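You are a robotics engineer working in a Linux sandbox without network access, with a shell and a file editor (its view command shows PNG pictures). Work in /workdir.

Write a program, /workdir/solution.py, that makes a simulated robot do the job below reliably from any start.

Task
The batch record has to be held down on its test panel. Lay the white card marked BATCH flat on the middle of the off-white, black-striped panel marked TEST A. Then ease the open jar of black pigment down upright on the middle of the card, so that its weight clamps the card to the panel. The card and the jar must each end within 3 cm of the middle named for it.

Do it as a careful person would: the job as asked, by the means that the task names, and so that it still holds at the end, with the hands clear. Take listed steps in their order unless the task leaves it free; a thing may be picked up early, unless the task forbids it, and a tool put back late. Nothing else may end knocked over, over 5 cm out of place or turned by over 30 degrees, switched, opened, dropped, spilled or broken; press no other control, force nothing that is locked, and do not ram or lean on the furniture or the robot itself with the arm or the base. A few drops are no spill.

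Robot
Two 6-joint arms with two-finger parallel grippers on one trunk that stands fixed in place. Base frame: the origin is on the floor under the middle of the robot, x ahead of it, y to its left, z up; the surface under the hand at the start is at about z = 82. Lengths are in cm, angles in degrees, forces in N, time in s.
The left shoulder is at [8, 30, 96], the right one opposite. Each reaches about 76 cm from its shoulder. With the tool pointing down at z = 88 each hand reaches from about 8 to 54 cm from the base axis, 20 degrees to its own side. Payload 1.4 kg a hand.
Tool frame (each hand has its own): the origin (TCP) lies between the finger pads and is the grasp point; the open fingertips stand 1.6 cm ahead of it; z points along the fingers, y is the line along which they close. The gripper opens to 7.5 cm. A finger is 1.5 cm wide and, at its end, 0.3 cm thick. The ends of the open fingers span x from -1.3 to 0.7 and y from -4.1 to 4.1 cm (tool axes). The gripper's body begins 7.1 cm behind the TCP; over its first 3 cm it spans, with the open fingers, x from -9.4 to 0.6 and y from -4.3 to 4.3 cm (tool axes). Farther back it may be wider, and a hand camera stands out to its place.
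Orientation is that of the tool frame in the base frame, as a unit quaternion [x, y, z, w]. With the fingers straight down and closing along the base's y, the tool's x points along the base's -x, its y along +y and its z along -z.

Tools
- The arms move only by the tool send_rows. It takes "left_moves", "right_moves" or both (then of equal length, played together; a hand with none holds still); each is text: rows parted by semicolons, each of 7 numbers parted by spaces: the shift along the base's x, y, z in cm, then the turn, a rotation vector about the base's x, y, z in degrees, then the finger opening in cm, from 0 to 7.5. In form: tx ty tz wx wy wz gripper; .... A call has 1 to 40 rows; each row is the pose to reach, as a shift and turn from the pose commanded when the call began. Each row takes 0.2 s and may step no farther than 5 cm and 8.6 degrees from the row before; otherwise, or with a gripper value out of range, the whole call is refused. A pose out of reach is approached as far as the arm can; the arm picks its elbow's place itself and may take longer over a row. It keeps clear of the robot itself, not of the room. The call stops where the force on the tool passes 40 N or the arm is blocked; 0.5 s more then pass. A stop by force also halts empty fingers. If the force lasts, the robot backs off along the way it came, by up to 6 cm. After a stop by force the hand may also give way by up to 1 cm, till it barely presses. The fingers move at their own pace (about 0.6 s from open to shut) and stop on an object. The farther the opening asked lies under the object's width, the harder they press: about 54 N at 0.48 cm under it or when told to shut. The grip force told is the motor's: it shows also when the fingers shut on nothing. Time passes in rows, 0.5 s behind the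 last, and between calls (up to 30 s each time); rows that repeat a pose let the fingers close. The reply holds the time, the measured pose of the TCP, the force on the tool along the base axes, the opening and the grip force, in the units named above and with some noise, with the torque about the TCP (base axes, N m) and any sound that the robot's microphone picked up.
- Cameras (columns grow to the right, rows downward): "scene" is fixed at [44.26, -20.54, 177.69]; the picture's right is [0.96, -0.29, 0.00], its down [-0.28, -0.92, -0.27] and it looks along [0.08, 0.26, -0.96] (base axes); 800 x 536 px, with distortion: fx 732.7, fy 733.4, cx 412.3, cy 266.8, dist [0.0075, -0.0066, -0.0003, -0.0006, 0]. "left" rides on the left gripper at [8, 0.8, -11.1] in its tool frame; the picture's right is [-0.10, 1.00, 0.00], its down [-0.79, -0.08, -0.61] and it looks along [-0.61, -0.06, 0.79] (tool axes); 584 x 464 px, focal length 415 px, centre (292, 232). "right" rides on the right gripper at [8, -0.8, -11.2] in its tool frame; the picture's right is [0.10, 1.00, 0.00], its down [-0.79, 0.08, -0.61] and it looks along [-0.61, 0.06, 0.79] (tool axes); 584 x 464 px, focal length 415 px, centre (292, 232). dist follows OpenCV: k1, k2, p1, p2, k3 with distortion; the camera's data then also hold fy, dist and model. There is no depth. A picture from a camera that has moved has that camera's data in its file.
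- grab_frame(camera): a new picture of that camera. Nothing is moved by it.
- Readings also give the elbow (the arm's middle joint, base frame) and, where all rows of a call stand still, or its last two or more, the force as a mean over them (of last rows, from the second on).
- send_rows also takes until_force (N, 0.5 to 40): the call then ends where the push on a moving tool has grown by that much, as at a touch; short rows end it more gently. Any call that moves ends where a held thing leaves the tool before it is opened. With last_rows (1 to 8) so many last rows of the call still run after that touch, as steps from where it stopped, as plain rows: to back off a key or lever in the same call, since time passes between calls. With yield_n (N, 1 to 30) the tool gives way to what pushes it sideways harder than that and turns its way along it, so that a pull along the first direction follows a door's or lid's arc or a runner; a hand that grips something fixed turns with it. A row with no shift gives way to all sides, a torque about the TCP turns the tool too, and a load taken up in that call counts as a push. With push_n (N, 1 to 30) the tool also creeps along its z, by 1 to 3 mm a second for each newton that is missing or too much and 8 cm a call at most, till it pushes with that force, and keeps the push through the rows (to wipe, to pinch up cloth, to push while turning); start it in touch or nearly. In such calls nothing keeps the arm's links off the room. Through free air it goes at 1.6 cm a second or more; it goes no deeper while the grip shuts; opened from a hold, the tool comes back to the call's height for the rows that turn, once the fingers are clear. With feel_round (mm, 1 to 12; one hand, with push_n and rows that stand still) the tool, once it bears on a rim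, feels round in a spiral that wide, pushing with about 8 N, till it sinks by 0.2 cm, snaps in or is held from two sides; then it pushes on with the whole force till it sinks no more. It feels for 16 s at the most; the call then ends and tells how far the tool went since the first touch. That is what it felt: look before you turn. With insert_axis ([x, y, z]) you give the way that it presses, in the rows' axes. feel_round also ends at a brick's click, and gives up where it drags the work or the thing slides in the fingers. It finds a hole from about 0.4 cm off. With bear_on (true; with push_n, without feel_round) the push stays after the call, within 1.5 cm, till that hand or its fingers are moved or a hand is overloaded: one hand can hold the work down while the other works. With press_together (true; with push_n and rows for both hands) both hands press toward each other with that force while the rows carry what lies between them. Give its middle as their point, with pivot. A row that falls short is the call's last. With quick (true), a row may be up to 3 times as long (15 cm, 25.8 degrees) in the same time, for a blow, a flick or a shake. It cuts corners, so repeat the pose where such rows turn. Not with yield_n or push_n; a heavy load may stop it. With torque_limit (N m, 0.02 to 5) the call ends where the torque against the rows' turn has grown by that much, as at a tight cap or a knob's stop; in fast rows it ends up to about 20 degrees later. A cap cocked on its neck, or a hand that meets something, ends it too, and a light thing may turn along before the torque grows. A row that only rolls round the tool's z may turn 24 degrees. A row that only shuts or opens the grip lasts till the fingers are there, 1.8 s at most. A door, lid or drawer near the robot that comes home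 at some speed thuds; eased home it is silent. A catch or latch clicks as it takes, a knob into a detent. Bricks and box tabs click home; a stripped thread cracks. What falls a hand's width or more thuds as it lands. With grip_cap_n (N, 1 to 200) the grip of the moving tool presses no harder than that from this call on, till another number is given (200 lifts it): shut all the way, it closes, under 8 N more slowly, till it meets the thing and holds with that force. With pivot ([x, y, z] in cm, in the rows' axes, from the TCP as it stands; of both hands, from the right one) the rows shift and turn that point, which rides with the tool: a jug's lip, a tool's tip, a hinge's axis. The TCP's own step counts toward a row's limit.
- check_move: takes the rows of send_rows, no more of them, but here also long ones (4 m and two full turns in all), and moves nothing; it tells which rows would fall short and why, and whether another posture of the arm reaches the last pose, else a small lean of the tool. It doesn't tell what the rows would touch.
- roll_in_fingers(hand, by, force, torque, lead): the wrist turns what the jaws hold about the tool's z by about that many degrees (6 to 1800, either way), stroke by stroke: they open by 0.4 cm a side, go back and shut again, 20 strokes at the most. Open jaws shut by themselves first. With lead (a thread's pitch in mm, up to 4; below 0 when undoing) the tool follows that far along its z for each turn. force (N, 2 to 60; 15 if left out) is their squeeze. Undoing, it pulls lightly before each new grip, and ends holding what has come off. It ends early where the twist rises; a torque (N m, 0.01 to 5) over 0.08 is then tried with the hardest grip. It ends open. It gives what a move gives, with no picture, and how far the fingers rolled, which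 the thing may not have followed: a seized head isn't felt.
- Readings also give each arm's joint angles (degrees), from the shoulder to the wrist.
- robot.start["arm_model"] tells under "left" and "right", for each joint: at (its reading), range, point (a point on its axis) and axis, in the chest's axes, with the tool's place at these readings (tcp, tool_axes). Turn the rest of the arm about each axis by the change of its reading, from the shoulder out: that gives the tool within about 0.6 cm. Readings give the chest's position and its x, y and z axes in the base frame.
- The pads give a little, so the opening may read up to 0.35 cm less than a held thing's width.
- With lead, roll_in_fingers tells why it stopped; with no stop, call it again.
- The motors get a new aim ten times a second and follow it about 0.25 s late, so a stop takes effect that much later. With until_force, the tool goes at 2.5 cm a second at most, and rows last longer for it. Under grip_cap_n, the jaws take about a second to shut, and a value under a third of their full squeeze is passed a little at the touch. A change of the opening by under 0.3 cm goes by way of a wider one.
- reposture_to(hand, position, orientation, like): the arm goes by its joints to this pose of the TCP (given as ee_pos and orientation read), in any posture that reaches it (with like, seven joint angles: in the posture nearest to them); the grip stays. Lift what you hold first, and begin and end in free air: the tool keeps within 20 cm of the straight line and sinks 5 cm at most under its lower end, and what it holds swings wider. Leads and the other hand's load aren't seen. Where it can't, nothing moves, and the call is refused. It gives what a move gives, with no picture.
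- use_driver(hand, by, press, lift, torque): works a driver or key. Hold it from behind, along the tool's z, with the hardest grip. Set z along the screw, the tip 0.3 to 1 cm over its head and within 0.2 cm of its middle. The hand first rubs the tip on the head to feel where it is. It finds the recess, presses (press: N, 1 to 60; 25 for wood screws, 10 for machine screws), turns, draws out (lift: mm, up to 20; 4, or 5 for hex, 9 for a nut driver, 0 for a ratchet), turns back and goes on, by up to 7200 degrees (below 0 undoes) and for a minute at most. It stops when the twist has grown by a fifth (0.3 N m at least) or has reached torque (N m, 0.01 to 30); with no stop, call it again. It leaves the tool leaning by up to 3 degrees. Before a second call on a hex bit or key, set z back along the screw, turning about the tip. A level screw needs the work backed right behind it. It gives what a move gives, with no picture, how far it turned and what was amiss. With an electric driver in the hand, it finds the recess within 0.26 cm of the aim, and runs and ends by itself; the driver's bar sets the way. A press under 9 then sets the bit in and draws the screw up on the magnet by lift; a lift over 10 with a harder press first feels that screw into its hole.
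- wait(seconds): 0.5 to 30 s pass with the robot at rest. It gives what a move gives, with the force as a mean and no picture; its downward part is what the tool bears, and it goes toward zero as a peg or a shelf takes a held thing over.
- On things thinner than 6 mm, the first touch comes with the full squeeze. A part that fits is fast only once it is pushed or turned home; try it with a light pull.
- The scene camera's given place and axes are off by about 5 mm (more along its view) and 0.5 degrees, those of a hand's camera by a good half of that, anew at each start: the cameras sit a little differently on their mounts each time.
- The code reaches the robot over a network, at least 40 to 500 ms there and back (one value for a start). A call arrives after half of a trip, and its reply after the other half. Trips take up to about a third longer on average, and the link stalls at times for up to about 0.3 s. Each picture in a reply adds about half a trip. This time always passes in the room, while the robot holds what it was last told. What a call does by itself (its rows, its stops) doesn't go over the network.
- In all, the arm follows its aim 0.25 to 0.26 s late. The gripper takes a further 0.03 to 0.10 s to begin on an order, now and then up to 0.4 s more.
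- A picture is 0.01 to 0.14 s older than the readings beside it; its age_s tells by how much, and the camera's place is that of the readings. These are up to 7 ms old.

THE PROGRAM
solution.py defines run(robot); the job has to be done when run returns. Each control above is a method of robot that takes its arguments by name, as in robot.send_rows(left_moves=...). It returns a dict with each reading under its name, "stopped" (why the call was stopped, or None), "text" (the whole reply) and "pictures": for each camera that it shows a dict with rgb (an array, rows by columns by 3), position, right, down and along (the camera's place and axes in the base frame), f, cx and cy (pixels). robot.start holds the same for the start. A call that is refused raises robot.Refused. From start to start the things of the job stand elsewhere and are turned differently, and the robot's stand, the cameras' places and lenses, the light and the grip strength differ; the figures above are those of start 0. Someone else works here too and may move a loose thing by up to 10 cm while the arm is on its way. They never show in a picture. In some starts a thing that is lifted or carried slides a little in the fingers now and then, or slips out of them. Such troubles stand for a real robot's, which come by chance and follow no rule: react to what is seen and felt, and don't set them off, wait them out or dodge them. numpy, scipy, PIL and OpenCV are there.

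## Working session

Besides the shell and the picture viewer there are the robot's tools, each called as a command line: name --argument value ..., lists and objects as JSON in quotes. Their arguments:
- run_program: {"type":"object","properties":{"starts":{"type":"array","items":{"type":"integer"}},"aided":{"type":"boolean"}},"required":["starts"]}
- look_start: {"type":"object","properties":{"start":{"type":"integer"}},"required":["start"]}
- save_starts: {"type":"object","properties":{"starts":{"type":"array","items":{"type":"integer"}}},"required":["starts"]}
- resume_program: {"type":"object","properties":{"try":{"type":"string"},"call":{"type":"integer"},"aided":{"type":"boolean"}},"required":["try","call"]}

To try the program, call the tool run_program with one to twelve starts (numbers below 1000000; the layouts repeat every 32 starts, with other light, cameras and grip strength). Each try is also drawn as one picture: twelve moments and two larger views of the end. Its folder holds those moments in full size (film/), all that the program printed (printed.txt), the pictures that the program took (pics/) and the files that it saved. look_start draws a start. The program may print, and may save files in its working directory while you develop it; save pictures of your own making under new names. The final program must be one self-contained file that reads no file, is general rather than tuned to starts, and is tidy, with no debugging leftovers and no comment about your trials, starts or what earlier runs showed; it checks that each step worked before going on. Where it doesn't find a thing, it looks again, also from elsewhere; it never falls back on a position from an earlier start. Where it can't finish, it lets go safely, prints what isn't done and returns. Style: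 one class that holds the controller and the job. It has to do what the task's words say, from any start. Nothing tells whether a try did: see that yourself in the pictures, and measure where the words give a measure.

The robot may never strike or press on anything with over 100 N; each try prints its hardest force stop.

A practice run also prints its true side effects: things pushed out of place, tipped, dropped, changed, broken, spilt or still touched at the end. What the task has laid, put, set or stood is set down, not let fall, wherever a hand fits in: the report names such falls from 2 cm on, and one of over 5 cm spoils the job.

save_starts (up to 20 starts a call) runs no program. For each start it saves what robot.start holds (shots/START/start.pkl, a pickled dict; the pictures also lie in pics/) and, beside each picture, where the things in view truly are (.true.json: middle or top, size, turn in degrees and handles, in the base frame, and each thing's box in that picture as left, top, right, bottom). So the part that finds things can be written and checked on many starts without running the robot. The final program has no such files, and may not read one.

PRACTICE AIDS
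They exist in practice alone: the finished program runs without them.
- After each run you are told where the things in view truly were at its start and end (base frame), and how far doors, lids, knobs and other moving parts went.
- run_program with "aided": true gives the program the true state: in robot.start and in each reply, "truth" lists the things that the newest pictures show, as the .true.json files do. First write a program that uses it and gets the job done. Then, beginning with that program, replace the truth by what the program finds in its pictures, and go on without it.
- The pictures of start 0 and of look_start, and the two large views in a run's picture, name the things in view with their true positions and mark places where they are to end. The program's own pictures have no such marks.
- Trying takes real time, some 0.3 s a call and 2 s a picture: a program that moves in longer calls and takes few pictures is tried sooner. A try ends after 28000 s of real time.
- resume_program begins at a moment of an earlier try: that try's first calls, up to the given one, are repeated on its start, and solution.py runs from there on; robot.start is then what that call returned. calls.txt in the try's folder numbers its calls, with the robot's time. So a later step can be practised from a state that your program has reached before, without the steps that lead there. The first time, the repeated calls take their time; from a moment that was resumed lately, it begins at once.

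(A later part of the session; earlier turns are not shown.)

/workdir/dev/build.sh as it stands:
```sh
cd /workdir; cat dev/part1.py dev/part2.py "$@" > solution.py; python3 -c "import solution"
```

```bash
cd /workdir && head -c 29000 dev/part2.py
```

```text
class BatchJob:
    """The controller and the job. A step that goes wrong raises RuntimeError, and the job looks afresh."""

    def __init__(self, robot):
        self.robot = robot
        self.now = robot.start
        self.models = robot.start["arm_model"]
        self.chest = pose(robot.start["chest position"], np.transpose(robot.start["chest axes"]))
        self.scene = view_of(robot.start["pictures"]["scene"])
        self.mount = {hand: inv(self.reading(hand)) @ view_of(robot.start["pictures"][hand])["pose"] for hand in HANDS}
        self.commanded = {hand: self.reading(hand) for hand in HANDS}
        self.gap = dict.fromkeys(HANDS, 7.5)
        self.sightings = {hand: [] for hand in HANDS}
        self.offsets = {hand: np.zeros(12) for hand in HANDS}
        self.holder = self.held = self.grip = self.held_gap = None
        self.card = self.panel = self.jar = self.carton = self.jar_home = None
        self.card_handled = self.card_fell = self.face_down = False
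        self.other_jars = np.empty((0, 3))
        self.edge = 0.0
        self.setbacks = []

    # Where the hands are.

    def reading(self, hand):
        return pose(self.now[f"{hand}_ee_pos"], Rotation.from_quat(self.now[f"{hand}_orientation"]).as_matrix())

    def opening(self, hand):
        return self.now[f"{hand}_finger_gap"]

    def solve(self, hand, poses):
        return joint_angles(self.models[hand], inv(self.chest) @ np.array(poses))

    def room(self, hand, *poses):
        return self.solve(hand, poses)[1].min()

    def tool_at(self, hand, angles):
        return self.chest @ posture(self.models[hand], angles)[0]

    def facing(self, hand, frame):
        """The heading from a hand's shoulder to a pose."""
        return bearing(place(frame) - apply(self.chest, self.models[hand]["point"][0]))

    def error_slopes(self, hand, tool):
        """How a tool's true pose follows from six joint offsets and six offsets of the whole frame."""
        angles = self.solve(hand, [tool])[0][0]
        here = self.tool_at(hand, angles)
        return np.column_stack([difference(here, self.tool_at(hand, angles + d)) for d in np.eye(6)] + [np.eye(6)])

    def error(self, hand, tool):
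        return self.error_slopes(hand, tool) @ self.offsets[hand]

    def tool(self, hand):
        return changed(self.reading(hand), self.error(hand, self.reading(hand)))

    def calibrate(self, hand, camera):
        """Fit a hand's offsets to all true poses found for its camera; the newest counts most."""
        reading = self.reading(hand)
        seen = difference(reading, camera @ inv(self.mount[hand]))
        noise = np.repeat([0.3, 0.5], 3)
        self.sightings[hand].append(np.column_stack([self.error_slopes(hand, reading), seen]) / noise[:, None])
        spread = np.array([0.6, 0.6, 0.6, 1.5, 1.5, 2, 0.8, 0.8, 0.3, 0.4, 0.4, 0.4])
        rows = np.vstack([*self.sightings[hand], 2 * self.sightings[hand][-1], np.eye(12, 13) / spread[:, None]])
        self.offsets[hand] = np.linalg.lstsq(rows[:, :12], rows[:, 12], rcond=None)[0]

    # What is in the way.

    def parts(self, hand):
        return hand_parts(round(self.opening(hand), 1))

    def load(self, hand):
        """What a hand holds, as a list of no or one solid in the tool frame."""
        return [apply(self.grip, SOLIDS[self.held])] if hand == self.holder else []

    def arm_solids(self, hand, tool):
        joints = apply(self.chest, posture(self.models[hand], self.solve(hand, [tool])[0][0])[1])
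        cube = 4.0 * np.array(list(product((-1, 1), repeat=3)))
        links = [np.vstack([one + cube, other + cube]) for one, other in zip(joints[1:4], joints[2:5])]
        return links + [apply(tool, part) for part in self.parts(hand) + self.load(hand)]

    def solids(self, *names):
        """The solids of those named things that stand at a known place."""
        return [apply(getattr(self, name), SOLIDS[name]) for name in names
                if getattr(self, name) is not None and name != self.held]

    def distance_to_things(self, points, with_jar=True):
        jars = self.other_jars
        if with_jar and self.solids("jar"):
            jars = np.vstack([jars, place(self.jar)])
        offset = points[:, None] - jars
        beyond = np.maximum(np.hypot(offset[..., 0], offset[..., 1]) - JAR_RADIUS, offset[..., 2] - JAR_HEIGHT)
        boxes = [slab_distance(frame, size, points).min()
                 for frame, size in ((self.panel, PANEL), (self.carton, CARTON)) if frame is not None]
        return min([beyond.min(initial=np.inf), *boxes])

    def clearance(self, tool, parts, with_jar=True):
        """The least distance of these parts of a hand from the bench, the things on it and the robot's trunk."""
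        points = apply(tool, np.vstack(parts))
        x, z = points[:, 0], points[:, 2]
        return min(np.maximum(z - BENCH, self.edge - x).min(), np.maximum(z - TRUNK_TOP, x - TRUNK_FRONT).min(),
                   self.distance_to_things(points, with_jar))

    def free_space(self, hand, tool):
        """The clearance of a hand as it is now, with its load, counting the card too."""
        parts = self.parts(hand) + self.load(hand)
        least = self.clearance(tool, parts)
        if self.solids("card"):
            least = min(least, slab_distance(self.card, CARD, apply(tool, np.vstack(parts))).min())
        return least

    # Moving.

    def send(self, hand, targets, gaps):
        """Command poses in terms of the readings, one row each. The jar goes in short calls, to feel it slide."""
        length = 3 if self.held == "jar" else 40
        for first in range(0, len(targets), length):
            batch = list(zip(targets, gaps))[first:first + length]
            rows = [[*difference(self.commanded[hand], target), gap] for target, gap in batch]
            text = "; ".join(" ".join(f"{value:.3f}" for value in row) for row in rows)
            self.now = self.robot.send_rows(**{f"{hand}_moves": text})
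            self.commanded[hand], self.gap[hand] = batch[-1]
            lag = difference(self.commanded[hand], self.reading(hand))
            trouble = self.now["stopped"]
            if not trouble and (np.linalg.norm(lag[:3]) > 4 or np.linalg.norm(lag[3:]) > 12):
                trouble = "it fell short of its aim"
            if trouble:
                self.commanded[hand] = self.reading(hand)
            if hand == self.holder:
                self.check_hold()
            if trouble:
                raise RuntimeError(f"the {hand} hand stopped: {trouble}")

    def follow(self, hand, path):
        targets = [self.commanded[hand]]
        for tool in path:
            targets += line(targets[-1], changed(tool, -self.error(hand, tool)), 4.5, 8)
        targets = targets[1:] + targets[-1:]
        self.send(hand, targets, [self.gap[hand]] * len(targets))

    def go(self, hand, goal, step=1.5):
        self.follow(hand, line(self.tool(hand), goal, step, 4))

    def nudge(self, hand, by, pause=0):
        """Shift the commanded pose, keeping whatever lead it has on the soft joints, and rest for some rows."""
        targets = line(self.commanded[hand], shifted(self.commanded[hand], by), 0.6)
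        targets += targets[-1:] * pause
        self.send(hand, targets, [self.gap[hand]] * len(targets))

    def settle(self, hand, goal, tolerance=0.25):
        """Take up the lag that the joints' friction leaves."""
        for _ in range(3):
            miss = place(goal) - place(self.tool(hand))
            if np.linalg.norm(miss) < tolerance:
                return
            self.nudge(hand, np.clip(miss, -1, 1), 3)
        if np.linalg.norm(place(goal) - place(self.tool(hand))) > tolerance + 0.7:
            raise RuntimeError(f"the {hand} hand does not get to its place")

    def touch_down(self, hand, goal):
        """Ease down to a pose, and on in small steps till the tool stops sinking."""
        self.go(hand, shifted(goal, 0.6 * Z), 0.5)
        stalled = 0
        while self.tool(hand)[2, 3] > goal[2, 3] - 2:
            before = self.tool(hand)[2, 3]
            self.nudge(hand, -0.35 * Z)
            height = self.tool(hand)[2, 3]
            stalled = stalled + 1 if before - height < 0.12 else 0
            if stalled >= (1 if height < goal[2, 3] + 0.4 else 3):
                return
        raise RuntimeError(f"the {hand} hand felt nothing under it")

    def arc(self, hand, start, end):
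        """Poses along which all joints turn evenly."""
        first, last = self.solve(hand, [start, end])[0]
        count = int(np.linalg.norm((last - first) * [1.5, 1.5, 1, 1, 1, 1]) / 6) + 2
        return [self.tool_at(hand, angles) for angles in np.linspace(first, last, count)[1:]]

    def route(self, hand, goal):
        """A clear path to a pose, or None. A held jar stays upright and goes round things before over them."""
        start = self.tool(hand)
        detours = [[]]
        if hand == self.holder:
            middle = changed(start, difference(start, goal) / 2)
            detours += [[spot] for far in (5, 10, 15) for spot in around(middle, far, 45)]
        for rise, back in product((4, 8, 14, 20), (0, 5, 10)):
            up, over = (shifted(end, rise * Z - back * toward(self.facing(hand, end))) for end in (start, goal))
            detours += [[up], [over], [up, over]]
        ends = [(place(end), self.free_space(hand, end)) for end in (start, goal)]

        def clear(tool):
            needed = min(space - 0.3 + 0.2 * np.linalg.norm(place(tool) - end) for end, space in ends)
            return self.free_space(hand, tool) > min(needed, 2.2)

        for detour in detours:
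            if detour and self.room(hand, *detour) < 3:
                continue
            stops, path = [start, *detour, goal], []
            for one, other in zip(stops, stops[1:]):
                path += line(one, other, 1.5, 4) if self.held == "jar" else self.arc(hand, one, other)
            if self.room(hand, *path) > min(1, self.room(hand, start) - 1) and all(map(clear, path)):
                return path
        return None

    def travel(self, hand, goals):
        """Go to the first of these poses that is in reach and has a clear way to it."""
        for goal in goals:
            if self.room(hand, goal) > 4 and self.free_space(hand, goal) > 1.2:
                path = self.route(hand, goal)
                if path:
                    self.follow(hand, path)
                    return goal
        raise RuntimeError(f"the {hand} hand has no clear way")

    def park(self, hand):
        """Swing an arm out to its side, clear of the work and of the scene camera's view."""
        side = HANDS[hand]
        goal = pose([28, 55 * side, BENCH + 22], aim(48 * side, 70))
        if apart(self.tool(hand), goal) > 5:
            if self.tool(hand)[2, 3] < BENCH + 10:
                self.travel(hand, [shifted(self.tool(hand), 9 * Z - back * X) for back in (0, 3, 6, -3, 10)] + [goal])
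            self.travel(hand, [goal])

    # Holding.

    def set_gap(self, hand, gap, rows=1):
        if gap != self.gap[hand] or abs(gap - self.opening(hand)) > 0.4:
            gaps = [*np.linspace(self.opening(hand), gap, rows + 1)[1:].clip(0, 7.5), gap, gap]
            self.send(hand, [self.commanded[hand]] * len(gaps), gaps)

    def take(self, hand, name):
        gap, (low, high) = self.gap[hand], GRIP_WIDTHS[name]
        self.set_gap(hand, 0.0, 4)
        if not low < self.opening(hand) < high:
            self.set_gap(hand, gap)
            self.go(hand, self.tool(hand) @ pose(-5 * Z))
            raise RuntimeError(f"the fingers missed the {name}")
        self.holder, self.held, self.held_gap = hand, name, self.opening(hand)
        grip = inv(self.tool(hand)) @ getattr(self, name)
        self.grip = shifted(grip, -grip[1, 3] * Y)

    def check_hold(self):
        """A loss stops the call or lets the fingers shut. The jar narrows upward, so a slide shows too."""
        gap = self.opening(self.holder)
        if "left the tool" in str(self.now["stopped"]) or gap < 0.7 * self.held_gap - 0.04:
            self.lose()
        if gap < self.held_gap - 0.17:
            self.grip = self.grip @ pose(-min(7.5 * (self.held_gap - gap), 3) * Z)
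            self.held_gap = gap
            raise RuntimeError("the jar has slid down in the fingers")

    def lose(self):
        hand, name = self.holder, self.held
        self.card_fell |= name == "card"
        self.leave(BENCH)
        if name == "jar":
            self.set_gap(hand, 7.5)
        raise RuntimeError(f"the {name} is not in the fingers")

    def leave(self, height):
        """Note that the held thing is let go, to lie level at this height."""
        setattr(self, self.held, levelled(self.tool(self.holder) @ self.grip, height))
        self.holder = self.held = None

    # Looking.

    def look(self, camera):
        view = view_of(self.robot.grab_frame(camera=camera)["pictures"][camera])
        if camera == "scene":
            return hiding(view, [solid for hand in HANDS for solid in self.arm_solids(hand, self.tool(hand))], 8)
        view = hiding(view, [apply(self.reading(camera), part) for part in self.parts(camera)[:3] + self.load(camera)])
        view["pose"] = self.tool(camera) @ self.mount[camera]
        things = self.solids(*SOLIDS) + [SOLIDS["jar"] + foot for foot in self.other_jars]
        true_pose = register(hiding(view, things, 4), hiding(self.scene, things, 2))
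        if true_pose is not None and apart(true_pose, view["pose"]) < 5:
            self.calibrate(camera, true_pose)
        return {**view, "pose": self.tool(camera) @ self.mount[camera]}

    def look_at(self, hand, thing, heading, dip, roll, distance):
        """Look at a thing with a hand camera, past the fingers, with the tool about at these angles."""
        sight = unit(np.array([-0.33 * np.sign(roll), -0.2, 1]))
        goals = []
        for farther, steeper, aside in product((0, 5, 10), (0, 10, -10, 20, 30), (0, 15, -15, 30, -30)):
            axes = aim(heading + aside, dip + steeper, roll)
            goals.append(pose(place(thing) - axes @ apply(self.mount[hand], sight * (distance + farther)), axes))
        self.travel(hand, goals)
        return self.look(hand)

    def sight_in(self, hand, thing, *stance):
        """Look at a thing. If too little bench shows to calibrate the hand, look at bare bench first."""
        known = len(self.sightings[hand])
        view = self.look_at(hand, thing, *stance)
        if len(self.sightings[hand]) > known:
            return view
        for y in (0, 15, -15):
            if len(self.sightings[hand]) == known:
                spot = shifted(WORK, y * HANDS[hand] * Y - 7 * X)
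                self.look_at(hand, spot, self.facing(hand, spot), 70, 0, 38)
        return self.look_at(hand, thing, *stance)

    def look_past(self, hand, near, points, share):
        """Look with the scene camera, with the hand as close to a pose as leaves a share of these points in sight."""
        def cost(spot):
            over_floor = hand == self.holder and (spot @ self.grip)[0, 3] < self.edge + 6
            return apart(spot, near) + 0.2 * apart(spot, here) + 20 * over_floor

        def shows(spot):
            return in_sight(hiding(unhidden(self.scene), self.arm_solids(hand, spot), 10), points).sum() > needed

        here, needed = self.tool(hand), share * in_sight(unhidden(self.scene), points).sum()
        spots = [shifted(spot, max(far - 16, 0) * Z / 2)
                 for far in (3, 6, 9, 12, 16, 20, 25, 32) for spot in around(near, far, 30)]
        self.travel(hand, filter(shows, sorted([near, *spots], key=cost)))
        return self.look("scene")

    def find_again(self, hand, near, name):
        """With a hand close by, see that a thing is still there; if it is not, clear more and more of the view."""
        thing = getattr(self, name)
        find, size, share = {"jar": (self.find_jar, (6, 6, 3), 0.98), "card": (self.find_card, CARD, 0.9),
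                             "panel": (self.find_panel, PANEL, 0.65)}[name]
        for margin in (0, 4, 10):
            points = grid(size[0] / 2 + margin, size[1] / 2 + margin, 1) + size[2] * Z
            view = self.look_past(hand, near, apply(thing, points), 0.95 if margin else share)
            if find(view, thing, 16):
                return view
        raise RuntimeError(f"the {name} is not where it was")

    def level_under(self, frame, *sheets):
        """The height of the bench at a place, with those of the sheets that lie flat there."""
        level = BENCH
        for sheet, size in sheets:
            if sheet is not None and sheet[2, 3] < BENCH + 2:
                level += size[2] * all(abs(apply(inv(sheet), place(frame))[:2]) < size[:2] / 2)
        return level

    def find_jar(self, view, near, reach):
        """The black pigment is the darkest of all, and without hue."""
        jars = search_jars(view, pose([*near[:2, 3], BENCH]), reach)
        if not jars:
            return False
        foot, colour = jars[0]
        if colour.max() > 0.45 * np.median(view["grey"]) or np.ptp(colour) > 0.3 * colour.max() + 2:
            return False
        others = np.reshape([other for other, _ in jars[1:]], (-1, 3))
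        unseen = [old for old in self.other_jars if np.linalg.norm([foot, *others] - old, axis=1).min() > 4]
        self.other_jars = np.vstack([others, *unseen])
        level = self.level_under(pose(foot), (self.panel, PANEL), (self.card, CARD))
        self.jar = along_sight(view, pose(foot), level)
        if self.jar_home is None:
            self.jar_home = self.jar
        return True

    def find_card(self, view, near, reach):
        """The card lies on its carton, or low on the bench or the panel; the size of its print tells which."""
        view = hiding(view, self.solids("jar"), 3)
        high, low = levelled(near, BENCH + CARTON[2] + CARD[2]), levelled(near, BENCH + CARD[2])
        score, card = max((search_sheet(view, "BATCH", plane, reach, 4)[0] for plane in (high, low)),
                          key=lambda fit: fit[0])
        face = "BATCH"
        if score < 0.78 and self.card_fell:
            face, view = "BLANK", hiding(view, self.solids("panel"), 2)
            score, card = search_sheet(view, face, low, reach)[0]
        if score < 0.78:
            return False
        if card[2, 3] < BENCH + 6:
            level = self.level_under(card, (self.panel, PANEL)) + CARD[2]
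            card = fit_sheet(view, face, along_sight(view, card, level))[1]
        else:
            if view["pose"][2, 3] > card[2, 3] + 40:
                card = along_sight(view, card, high[2, 3])
            if not self.card_handled:
                self.carton = shifted(card, -CARD[2] * Z)
        self.card, self.face_down = card, face == "BLANK"
        return True

    def find_panel(self, view, near, reach):
        """The panel is told from its twin by its letter; once the card covers that, by its place."""
        view = hiding(view, self.solids("jar", "card", "carton"), 2)
        fits = search_sheet(view, "TEST A", levelled(near, BENCH + PANEL[2]), reach)
        panels = [panel for score, panel in fits if score > 0.77]
        if self.panel is None:
            leads = [letter_lead(view, panel) for panel in panels]
            panels = [panel for panel, lead in zip(panels, leads) if lead >= max(0.12, *leads)]
        else:
            panels = [panel for panel in panels if apart(panel, self.panel) < 16]
        if panels:
            self.panel = panels[0]
        return bool(panels)

    def card_under_jar(self, view, before):
        """Whether the jar covers the card's print, and all round it looks as in an earlier scene picture."""
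        if self.card is None or self.jar is None or apart(self.jar, self.card) > 7:
            return False
        points = apply(self.card, grid(CARD[0] / 2 + 0.6, CARD[1] / 2 + 0.6, 0.25))
        weight = in_sight(hiding(view, self.solids("jar"), 4), points)
        new, old = (detail(sample(softened(each, place(self.card), 0.25), project(each, points)), weight, 4)
                    for each in (view, before))
        return new @ old > 0.7

    def views(self):
        """The scene camera's view, twice, then the hand cameras' from over the bench."""
        yield self.scene
        yield self.look("scene")
        for hand, side in HANDS.items():
            for x, y in ((-10, 40), (7, 25), (-10, 15), (3, 0)):
                spot = shifted(WORK, x * X + y * side * Y)
                yield self.look_at(hand, spot, self.facing(hand, spot), 80, 0, 42)
            self.park(hand)

    def survey(self):
        """With both arms out of the way, find the jar, the card and the panel."""
        for hand in HANDS:
            self.park(hand)
        before, self.scene = self.scene, self.look("scene")
        missing = {"jar": self.find_jar, "card": self.find_card, "panel": self.find_panel}
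        for view in self.views():
            for name, find in list(missing.items()):
                known = getattr(self, name)
                if (known is not None and find(view, known, 12)
                        or name == "card" and view is self.scene and self.card_under_jar(view, before)
                        or find(view, WORK, 50)):
                    del missing[name]
            if not missing:
                break
        for hand in HANDS:
            self.park(hand)
        if missing:
            raise RuntimeError("cannot find the " + " or the ".join(missing))
        self.scene = hiding(self.scene, self.solids(*SOLIDS), 2)
        self.edge = bench_edge(self.scene)

    # Picking up and laying the card.

    def pinches(self):
        """Ways to pinch an end of the card that overhangs its carton: merit, grip and the tool's poses."""
        for (a, b), roll, heading in product(product((-1, 1), repeat=2), (90, -90), range(0, 91, 15)):
            way = toward(heading) * (-a, -b, 0)
            tip = (CARD / 2 - (1.6, 2.7, 0)) * (a, b, -1)
            tool = self.card @ pose(tip - FINGERTIP * way, aim(bearing(way), 0, roll))
            space = self.clearance(tool, hand_parts(3.5))
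            if space > 0.4:
                yield 10 * min(space, 1), inv(tool) @ self.card, [tool @ pose(-5 * Z), tool, shifted(tool, 3.5 * Z)]

    def scoops(self, card):
        """Ways to raise a side of the card that overhangs the bench on one finger, till it can be pinched."""
        yaws = [yaw for yaw in range(0, 360, 90) if card[0, :3] @ toward(yaw) > 0.5]
        choices = product(yaws, (0, -0.3, 0.3), (2.4, 1.5), (1, -1), (32, 42), (0, 30, -30))
        for yaw, aside, depth, side, dip, swing in choices:
            length, width, thickness = abs(turn(Z, yaw) @ CARD)
            hinge = card @ pose(toward(yaw) * length / 2 - thickness * Z, turn(Z, yaw))
            axes = aim(bearing(hinge[:3, 0]), dip, 90 * side) @ turn(Y, swing)
            end = np.array([-length, aside * width, 0])
            finger = FINGERTIP * Z - 2 * side * Y - depth * turn(Y, -swing) @ Z
            tilts = np.linspace(np.degrees(-0.9 / length), dip - np.degrees(1.8 / length), 7)
            tools = [pose(apply(hinge, turn(Y, tilt) @ end) - axes @ finger, axes) for tilt in tilts]
            tools.insert(0, shifted(tools[0], -(depth + 1.5) * hinge[:3, 0]))
            space = min(self.clearance(tools[k], hand_parts(4.0)) for k in (0, 1, -1))
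            if space > 0.4:
                raised = pose(finger * (1, 0, 1), inv(axes) @ hinge[:3, :3] @ turn(Y, dip))
                grip = raised @ pose(-end * (0.5, 1, 1), turn(Z, -yaw) @ turn(X, 180 * self.face_down))
                yield 10 * (min(space, 1.2) + depth) - dip - 0.2 * abs(swing), grip, tools

    def laying(self, grip, heading, dip, last_dip):
        """Tool poses that rest the held card's far side on the panel, let its near side down, and draw away."""
        side = np.sign(grip[1, 2])
        axes, steep = aim(heading, dip, 90 * side), aim(heading, last_dip, 90 * side)
        card = apply(pose((0, 0, 0), axes) @ grip, np.array(list(product((-1, 1), (-1, 1), (-2,)))) * CARD / 2)
        rest = pose(place(self.panel) - [*card.mean(0)[:2], card[:, 2].min() - 0.15], axes)
        back, tip = -toward(heading), np.array([0, -1.8 * side, FINGERTIP])
        spot = [*(apply(rest, tip) + back)[:2], self.panel[2, 3] + 0.7]
        low = pose(spot - steep @ tip, steep)
        return rest, low, shifted(low, 4 * back)

    def layings(self, hand, grip):
        """The ways in reach to lay a card so held, with their merit: it is best lengthwise on the panel."""
        level = aim(0, 0, 90 * np.sign(grip[1, 2]))
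        square = bearing(self.panel[:3, 1]) - bearing(level @ grip[:3, 0])
        choices = list(product(range(0, 360, 10), ((17, 42), (22, 42), (28, 45), (20, 30))))
        ways = [self.laying(grip, square + skew, *dips) for skew, dips in choices]
        rooms = self.solve(hand, np.concatenate(ways))[1].reshape(len(ways), -1).min(1)
        return [(min(room, 15) - 0.4 * abs((skew + 90) % 180 - 90) - 0.5 * dips[0] + 0.5 * dips[1], way)
                for (skew, dips), way, room in zip(choices, ways, rooms) if room > 6]

    def can_lay(self, way):
        parts = hand_parts(3.0)
        return (self.clearance(way[0], parts) > 0.8 and min(self.clearance(tool, parts) for tool in way) > 0.5
                and min(self.clearance(shifted(tool, 2 * Z), parts) for tool in way) > 2)

    def plan_card(self, pickups):
        """The hand, the grip and the tool's poses of the best pickup after which the card can be laid, or None."""
        plans = []
        for (merit, grip, tools), hand in product(pickups, HANDS):
            room = self.room(hand, *tools)
            if room > 6:
                plans += [(merit + more + min(room, 15), way, (hand, grip, tools))
                          for more, way in self.layings(hand, grip)]
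        plans.sort(key=lambda plan: -plan[0])
        return next((pickup for _, way, pickup in plans if self.can_lay(way)), None)

    def pinch_card(self):
        plan = self.plan_card(self.pinches())
        if plan is None:
            raise RuntimeError("no hand can both pinch the card and lay it")
        hand, grip, tools = plan
        planned = self.card
        self.set_gap(hand, 1.0)
        view = self.sight_in(hand, self.card, bearing(tools[0][:3, 2]), 30, 90 * np.sign(grip[1, 2]), 24)
        if not self.find_card(view, self.card, 12) or np.linalg.norm(place(self.card) - place(planned)) > 3:
            raise RuntimeError("the card is not where it was")
        before, pinch, lifted = (self.card @ inv(planned) @ tool for tool in tools)
        self.set_gap(hand, 3.5)
        self.settle(hand, self.travel(hand, [before, before @ pose(-2 * Z)]), 0.4)
        self.card_handled = True
        self.go(hand, pinch, 1.0)
        self.settle(hand, pinch)
        self.take(hand, "card")
        self.go(hand, lifted, 0.8)

    def scoop_card(self, hand, grip, tools):
        planned = self.card
        self.set_gap(hand, 4.0)
        self.sight_in(hand, shifted(self.card, 10 * X), self.facing(hand, self.card), 70, 0, 34)
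        self.find_again(hand, shifted(tools[0], 6 * Z), "card")
        if apart(self.card, planned) > 0.6:
            raise RuntimeError("the card has been moved")
        self.travel(hand, [shifted(tools[0], rise * Z) for rise in (2, 4, 6)])
        self.go(hand, tools[0])
        self.settle(hand, tools[0], 0.4)
        self.nudge(hand, place(tools[1]) - place(tools[0]))
        self.settle(hand, tools[1])
        self.follow(hand, tools[2:])
        self.card = self.tool(hand) @ grip
        self.take(hand, "card")
        self.go(hand, shifted(tools[-1], 3 * Z + 3 * X), 0.8)

    def check_pinch(self, hand, scene):
        """See how the card sits in the fingers. If it lies elsewhere, it is not held."""
        bare = hiding(unhidden(scene), self.arm_solids(hand, self.tool(hand))[:-1], 4)
        score, card = search_sheet(bare, "BATCH", self.tool(hand) @ self.grip, 8)[0]
        if score > 0.75 and slab_distance(card, CARD, apply(self.tool(hand), FINGERTIP * Z)) < 1:
            self.grip = inv(self.tool(hand)) @ card
            self.card_fell = self.face_down = False
        elif self.find_card(bare, WORK, 50):
            self.lose()

    def plan_laying(self, hand):
        here = self.tool(hand)
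        ways = sorted(self.layings(hand, self.grip),
                      key=lambda item: 0.03 * np.linalg.norm(difference(here, item[1][0])[3:]) - item[0])
        for _, way in ways:
            if self.can_lay(way):
                return way
        raise RuntimeError("the card cannot be laid on the panel from this grip")

    def lay_card(self):
        hand = self.holder
        rest = self.plan_laying(hand)[0]
        self.look_at(hand, self.panel, bearing(rest[:3, 2]), 40, 90 * np.sign(self.grip[1, 2]), 30)
        self.check_pinch(hand, self.find_again(hand, shifted(rest, 4 * Z), "panel"))
     
```

```bash
cd /workdir && tail -c +29001 dev/part2.py
```

```text
   rest, low, away = self.plan_laying(hand)
        self.travel(hand, [shifted(rest, rise * Z) for rise in (4, 3, 2)])
        self.go(hand, rest, 0.8)
        self.settle(hand, rest, 0.35)
        self.leave(self.panel[2, 3] + CARD[2])
        self.set_gap(hand, 3.0, 5)
        self.follow(hand, line(rest, low, 0.5, 3) + line(low, away, 0.6))

    def return_card(self):
        """Put the held card back on its carton."""
        hand = self.holder
        if self.carton is None:
            raise RuntimeError("there is no carton to put the card back on")
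        tools = [self.carton @ pose(CARD[2] * Z, turn(Z, yaw)) @ inv(self.grip) for yaw in (0, 180, 30, -30, 150, 210)]
        above = self.travel(hand, [shifted(tool, 3 * Z) for tool in tools if self.clearance(tool, hand_parts(3.5)) > 0])
        self.go(hand, shifted(above, -3 * Z), 0.8)
        self.leave(self.carton[2, 3] + CARD[2])
        self.set_gap(hand, 3.5, 5)
        self.go(hand, self.tool(hand) @ pose(-6 * Z))

    # Sliding a card that lies flat.

    def slides(self, goal, onto_panel):
        """Paths along which the card can slide to a place, without turning and without running into anything."""
        def space(card):
            return self.distance_to_things(apply(levelled(card, BENCH + (3 if onto_panel else 0.3)), SOLIDS["card"]))

        needed = min(space(self.card) - 0.2, 1.0)
        for detour in [[]] + [[spot] for far in (8, 16) for spot in around(self.card, far, 45) if not onto_panel]:
            stops = [self.card, *detour, shifted(self.card, (place(goal) - place(self.card)) * (1, 1, 0))]
            path = [card for one, other in zip(stops, stops[1:]) for card in line(one, other, 0.8)]
            if all(card[0, 3] > self.edge + 1.2 and space(card) > needed for card in path[::-2]):
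                yield [self.card, *path]

    def slide_card(self, paths):
        """Draw the card along the first of these paths that a hand can follow, under the fingertips."""
        for path in paths:
            for dip, aside, hand in product((70, 55, 40), (0, 30, -30, 60, -60), HANDS):
                axes = aim(self.facing(hand, self.card) + aside, dip)
                tools = [pose(place(card) + X - axes @ (0.6, 0, FINGERTIP), axes) for card in path]
                if self.room(hand, *tools, shifted(tools[0], 4 * Z)) > 8 and all(
                        self.clearance(shifted(tool, 3 * Z), hand_parts(1.0)) > 1.5 for tool in tools[::2]):
                    return self.draw(hand, tools)
        raise RuntimeError("the card cannot be slid from where it lies")

    def draw(self, hand, tools):
        self.set_gap(hand, 1.0)
        self.sight_in(hand, self.card, self.facing(hand, self.card), 70, 0, 34)
        self.travel(hand, [shifted(tools[0], 4 * Z)])
        self.touch_down(hand, tools[0])
        touch = place(self.tool(hand))
        tools = [shifted(tool, touch - place(tools[0])) for tool in tools]
        self.follow(hand, [shifted(tool, -1.1 * Z) for tool in tools])
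        for _ in range(5):
            miss = (place(tools[-1]) - place(self.tool(hand))) * (1, 1, 0)
            if np.linalg.norm(miss) > 0.25:
                self.nudge(hand, np.clip(0.8 * miss, -1, 1))
        self.card = shifted(self.card, (place(self.tool(hand)) - touch) * (1, 1, 0))
        self.go(hand, shifted(self.tool(hand), 5 * Z), 0.8)

    def places_at_edge(self):
        """Places at the bench's edge from which the card can be scooped up, the nearest and safest first."""
        for aside, inside in product(sorted(range(-60, 61, 5), key=abs), (3.0, 2.4, 1.9)):
            card = pose([self.edge + inside, self.card[1, 3] + aside, BENCH + CARD[2]], self.card[:3, :3])
            if self.distance_to_things(apply(card, SOLIDS["card"])) > 2 and self.plan_card(self.scoops(card)):
                yield shifted(card, -0.5 * X)

    # The jar.

    def standing(self, hand, grip, spot, margin=0.3):
        """The tool pose that best stands a jar so held on a spot, with this margin round the open hand, or None."""
        best, parts = (-np.inf, None), hand_parts(7.5)
        for yaw in range(-90, 91, 10):
            tool = pose(place(spot), turn(Z, yaw)) @ inv(grip)
            room = self.room(hand, tool, shifted(tool, 3 * Z), shifted(tool, 7 * Z - 2 * tool[:3, 2]))
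            if room > 4 + margin and self.clearance(tool, parts, False) > -0.5:
                space = self.clearance(shifted(tool, 3 * Z), parts, False)
                body = self.clearance(tool, parts[2:], False)
                merit = min(room, 20) + 5 * min(space, 3) - 0.05 * abs(yaw)
                if space > margin and body > 0.3 and merit > best[0]:
                    best = merit, tool
        return best[1]

    def way_in(self, hand, tool):
        """A pose from which the open hand can go straight to this grip on the jar, or None."""
        for back, rise in ((5, 2), (5, 4), (4, 6), (2, 7), (0, 7), (-2, 7)):
            before, parts = shifted(tool, rise * Z - back * toward(bearing(tool[:3, 2]))), hand_parts(7.5)
            if (self.room(hand, before) > 5 and self.clearance(before, parts) > 1.5
                    and all(self.clearance(step, parts, False) > -0.2 for step in line(before, tool, 1.5))):
                return before
        return None

    def plan_jar(self, spot):
        """The hand, way in and tool pose that best grip the jar among its neighbours to stand it on a spot."""
        choices = list(product(range(-90, 91, 6), range(27, 71, 4), (2.5, 3.1, 3.7)))
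        tools = [pose(place(self.jar) + height * Z - 0.3 * toward(heading), aim(heading, dip))
                 for heading, dip, height in choices]
        plans, parts = [], hand_parts(7.5)
        for hand in HANDS:
            for (_, dip, height), tool, room in zip(choices, tools, self.solve(hand, tools)[1]):
                if room > 4:
                    fingers = self.distance_to_things(apply(tool, np.vstack(parts[:2])), False)
                    body = self.clearance(tool, parts[2:], False)
                    if self.clearance(tool, parts[:2], False) > -0.2 and body > 0.5:
                        merit = min(room, 12) + 15 * min(fingers, 1.2) + 8 * min(body, 2.5) - 0.2 * abs(dip - 50)
                        plans.append((merit - 6 * height, hand, tool))
        plans.sort(key=lambda plan: -plan[0])
        for margin, among in ((2, plans[:20]), (1.3, plans)):
            for _, hand, tool in among:
                before = self.way_in(hand, tool)
                if before is not None and self.standing(hand, inv(tool) @ self.jar, spot, margin) is not None:
                    return hand, before, tool
        return None

    def pick_jar(self, hand, before, tool):
        heading, planned = bearing(tool[:3, 2]), self.jar
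        back = -toward(heading)
        self.set_gap(hand, 7.5)
        self.sight_in(hand, shifted(self.jar, 5 * back), heading, 70, 0, 30)
        self.find_again(hand, shifted(tool, 6 * back + 5 * Z), "jar")
        if apart(self.jar, planned) > 1:
            raise RuntimeError("the jar has been moved")
        before, tool = (shifted(each, place(self.jar) - place(planned)) for each in (before, tool))
        self.settle(hand, self.travel(hand, [before, shifted(before, 2 * Z), *around(before, 1, 90)]), 0.4)
        self.go(hand, tool, 0.8)
        self.settle(hand, tool)
        self.take(hand, "jar")
        lifted = shifted(tool, 1.5 * back + (BENCH + 4 - self.jar[2, 3]) * Z)
        self.go(hand, lifted, 0.8)
        for _ in range(4):
            if self.tool(hand)[2, 3] < lifted[2, 3] - 1.5:
                self.nudge(hand, 0.5 * Z)

    def plan_standing(self, spot):
        tool = self.standing(self.holder, self.grip, spot)
        if tool is None:
            raise RuntimeError("the jar cannot be stood there from this grip")
        return tool

    def stand_jar(self, spot):
        hand, tool = self.holder, self.plan_standing(spot)
        if apart(self.tool(hand), tool) > 1:
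            self.travel(hand, [shifted(tool, 3 * Z)])
        self.touch_down(hand, tool)
        self.leave(spot[2, 3])
        self.set_gap(hand, 7.5, 5)
        self.go(hand, shifted(self.tool(hand), 7 * Z - 2 * tool[:3, 2]))

    def spare_spots(self, near):
        """Spots of bare bench for the jar, out of the way of the work, the nearest to a pose first."""
        spots = [pose([*(place(near) + offset)[:2], BENCH]) for offset in grid(21, 21, 3).reshape(-1, 3)]
        spots.sort(key=lambda spot: apart(spot, near))
        return (spot for spot in spots if spot[0, 3] > self.edge + 6 and apart(spot, self.card) > 11
                and self.distance_to_things(apply(spot, SOLIDS["jar"]), False) > 2)

    def move_jar_aside(self, near):
        for spot in islice(self.spare_spots(near), 8):
            plan = self.plan_jar(spot)
            if plan:
                self.pick_jar(*plan)
                return self.stand_jar(spot)
        raise RuntimeError("no hand can move the jar")

    # The job.

    def card_is_laid(self):
        if self.card is None or self.panel is None or self.held == "card" or self.face_down:
            return False
        clamped = self.jar is not None and apart(self.jar, self.card) < 3
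        return self.card[2, 3] < BENCH + 2 and apart(self.card, self.panel) < TOLERANCE + 0.5 * clamped

    def card_step(self):
        """Bring the card a stage nearer to the middle of the panel. A card that fell is laid afresh if it can be."""
        if self.jar[2, 3] > BENCH + 0.1:
            self.move_jar_aside(self.jar_home)
        elif self.card[2, 3] > BENCH + 2:
            self.pinch_card()
            self.lay_card()
        elif plan := self.plan_card(self.scoops(self.card)):
            self.scoop_card(*plan)
            self.lay_card()
        else:
            over_panel = abs(apply(inv(self.panel) @ self.card, grid(*CARD[:2] / 2, 0.3))[..., :2]) < PANEL[:2] / 2
            to_middle = self.slides(self.panel, True) if over_panel.all(-1).mean() > 0.1 and not self.face_down else []
            to_edge = (path for card in self.places_at_edge() for path in self.slides(card, False))
            self.slide_card(chain(to_edge, to_middle) if self.card_fell else chain(to_middle, to_edge))

    def jar_step(self):
        """Stand the jar on the card; if no one hand can, pass it on by way of the middle of the bench."""
        plan = self.plan_jar(self.card)
        if plan is None:
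            return self.move_jar_aside(shifted(WORK, -7 * X))
        self.pick_jar(*plan)
        view = self.find_again(self.holder, shifted(self.plan_standing(self.card), 3 * Z), "card")
        self.find_panel(view, self.panel, 16)
        if not self.card_is_laid():
            raise RuntimeError("the card has been moved off the middle of the panel")
        return self.stand_jar(self.card)

    def put_down(self):
        """Set down safely whatever a setback has left in a hand."""
        if self.held == "card":
            self.return_card()
        elif self.held == "jar":
            spots = (spot for spot in self.spare_spots(self.tool(self.holder))
                     if self.standing(self.holder, self.grip, spot) is not None)
            self.stand_jar(next(spots, self.jar))

    def let_go(self):
        """Lower the held thing where it is, till it or the hand touches, and open the fingers."""
        hand, low = self.holder, self.tool(self.holder)
        while self.free_space(hand, low) > 0.2 and low[2, 3] > BENCH:
            low = shifted(low, -0.4 * Z)
        self.touch_down(hand, low)
        self.leave(BENCH)
        self.set_gap(hand, 7.5, 5)

    def advance(self):
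        """Look, and do the next step that is wanting. True when none is."""
        self.put_down()
        self.survey()
        if not self.card_is_laid():
            self.card_step()
        elif apart(self.jar, self.card) > TOLERANCE:
            self.jar_step()
        else:
            return True
        return False

    def attempt(self, step, *arguments):
        try:
            return step(*arguments)
        except (RuntimeError, self.robot.Refused) as trouble:
            self.setbacks.append(str(trouble))
            print(f"Setback: {trouble}.")
            return False

    def run(self):
        for _ in range(30):
            if self.attempt(self.advance):
                print(f"Done: the card lies {apart(self.card, self.panel):.1f} cm from the panel's middle, "
                      f"the jar {apart(self.jar, self.card):.1f} cm from the card's.")
                return
            if self.setbacks and self.setbacks.count(self.setbacks[-1]) > 3:
                break
        for release in (self.put_down, self.let_go):
            if self.holder:
                self.attempt(release)
        for hand in HANDS:
            if hand != self.holder:
                self.attempt(self.park, hand)
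        if not self.card_is_laid():
            print("Not done: the card is not seen to lie on the middle of the panel.")
        print("Not done: the jar is not seen to stand on the middle of the card.")


def run(robot):
    BatchJob(robot).run()
```

```bash
cd /workdir && sh dev/build.sh dev/hook.py && echo ok
```

```text
ok
```

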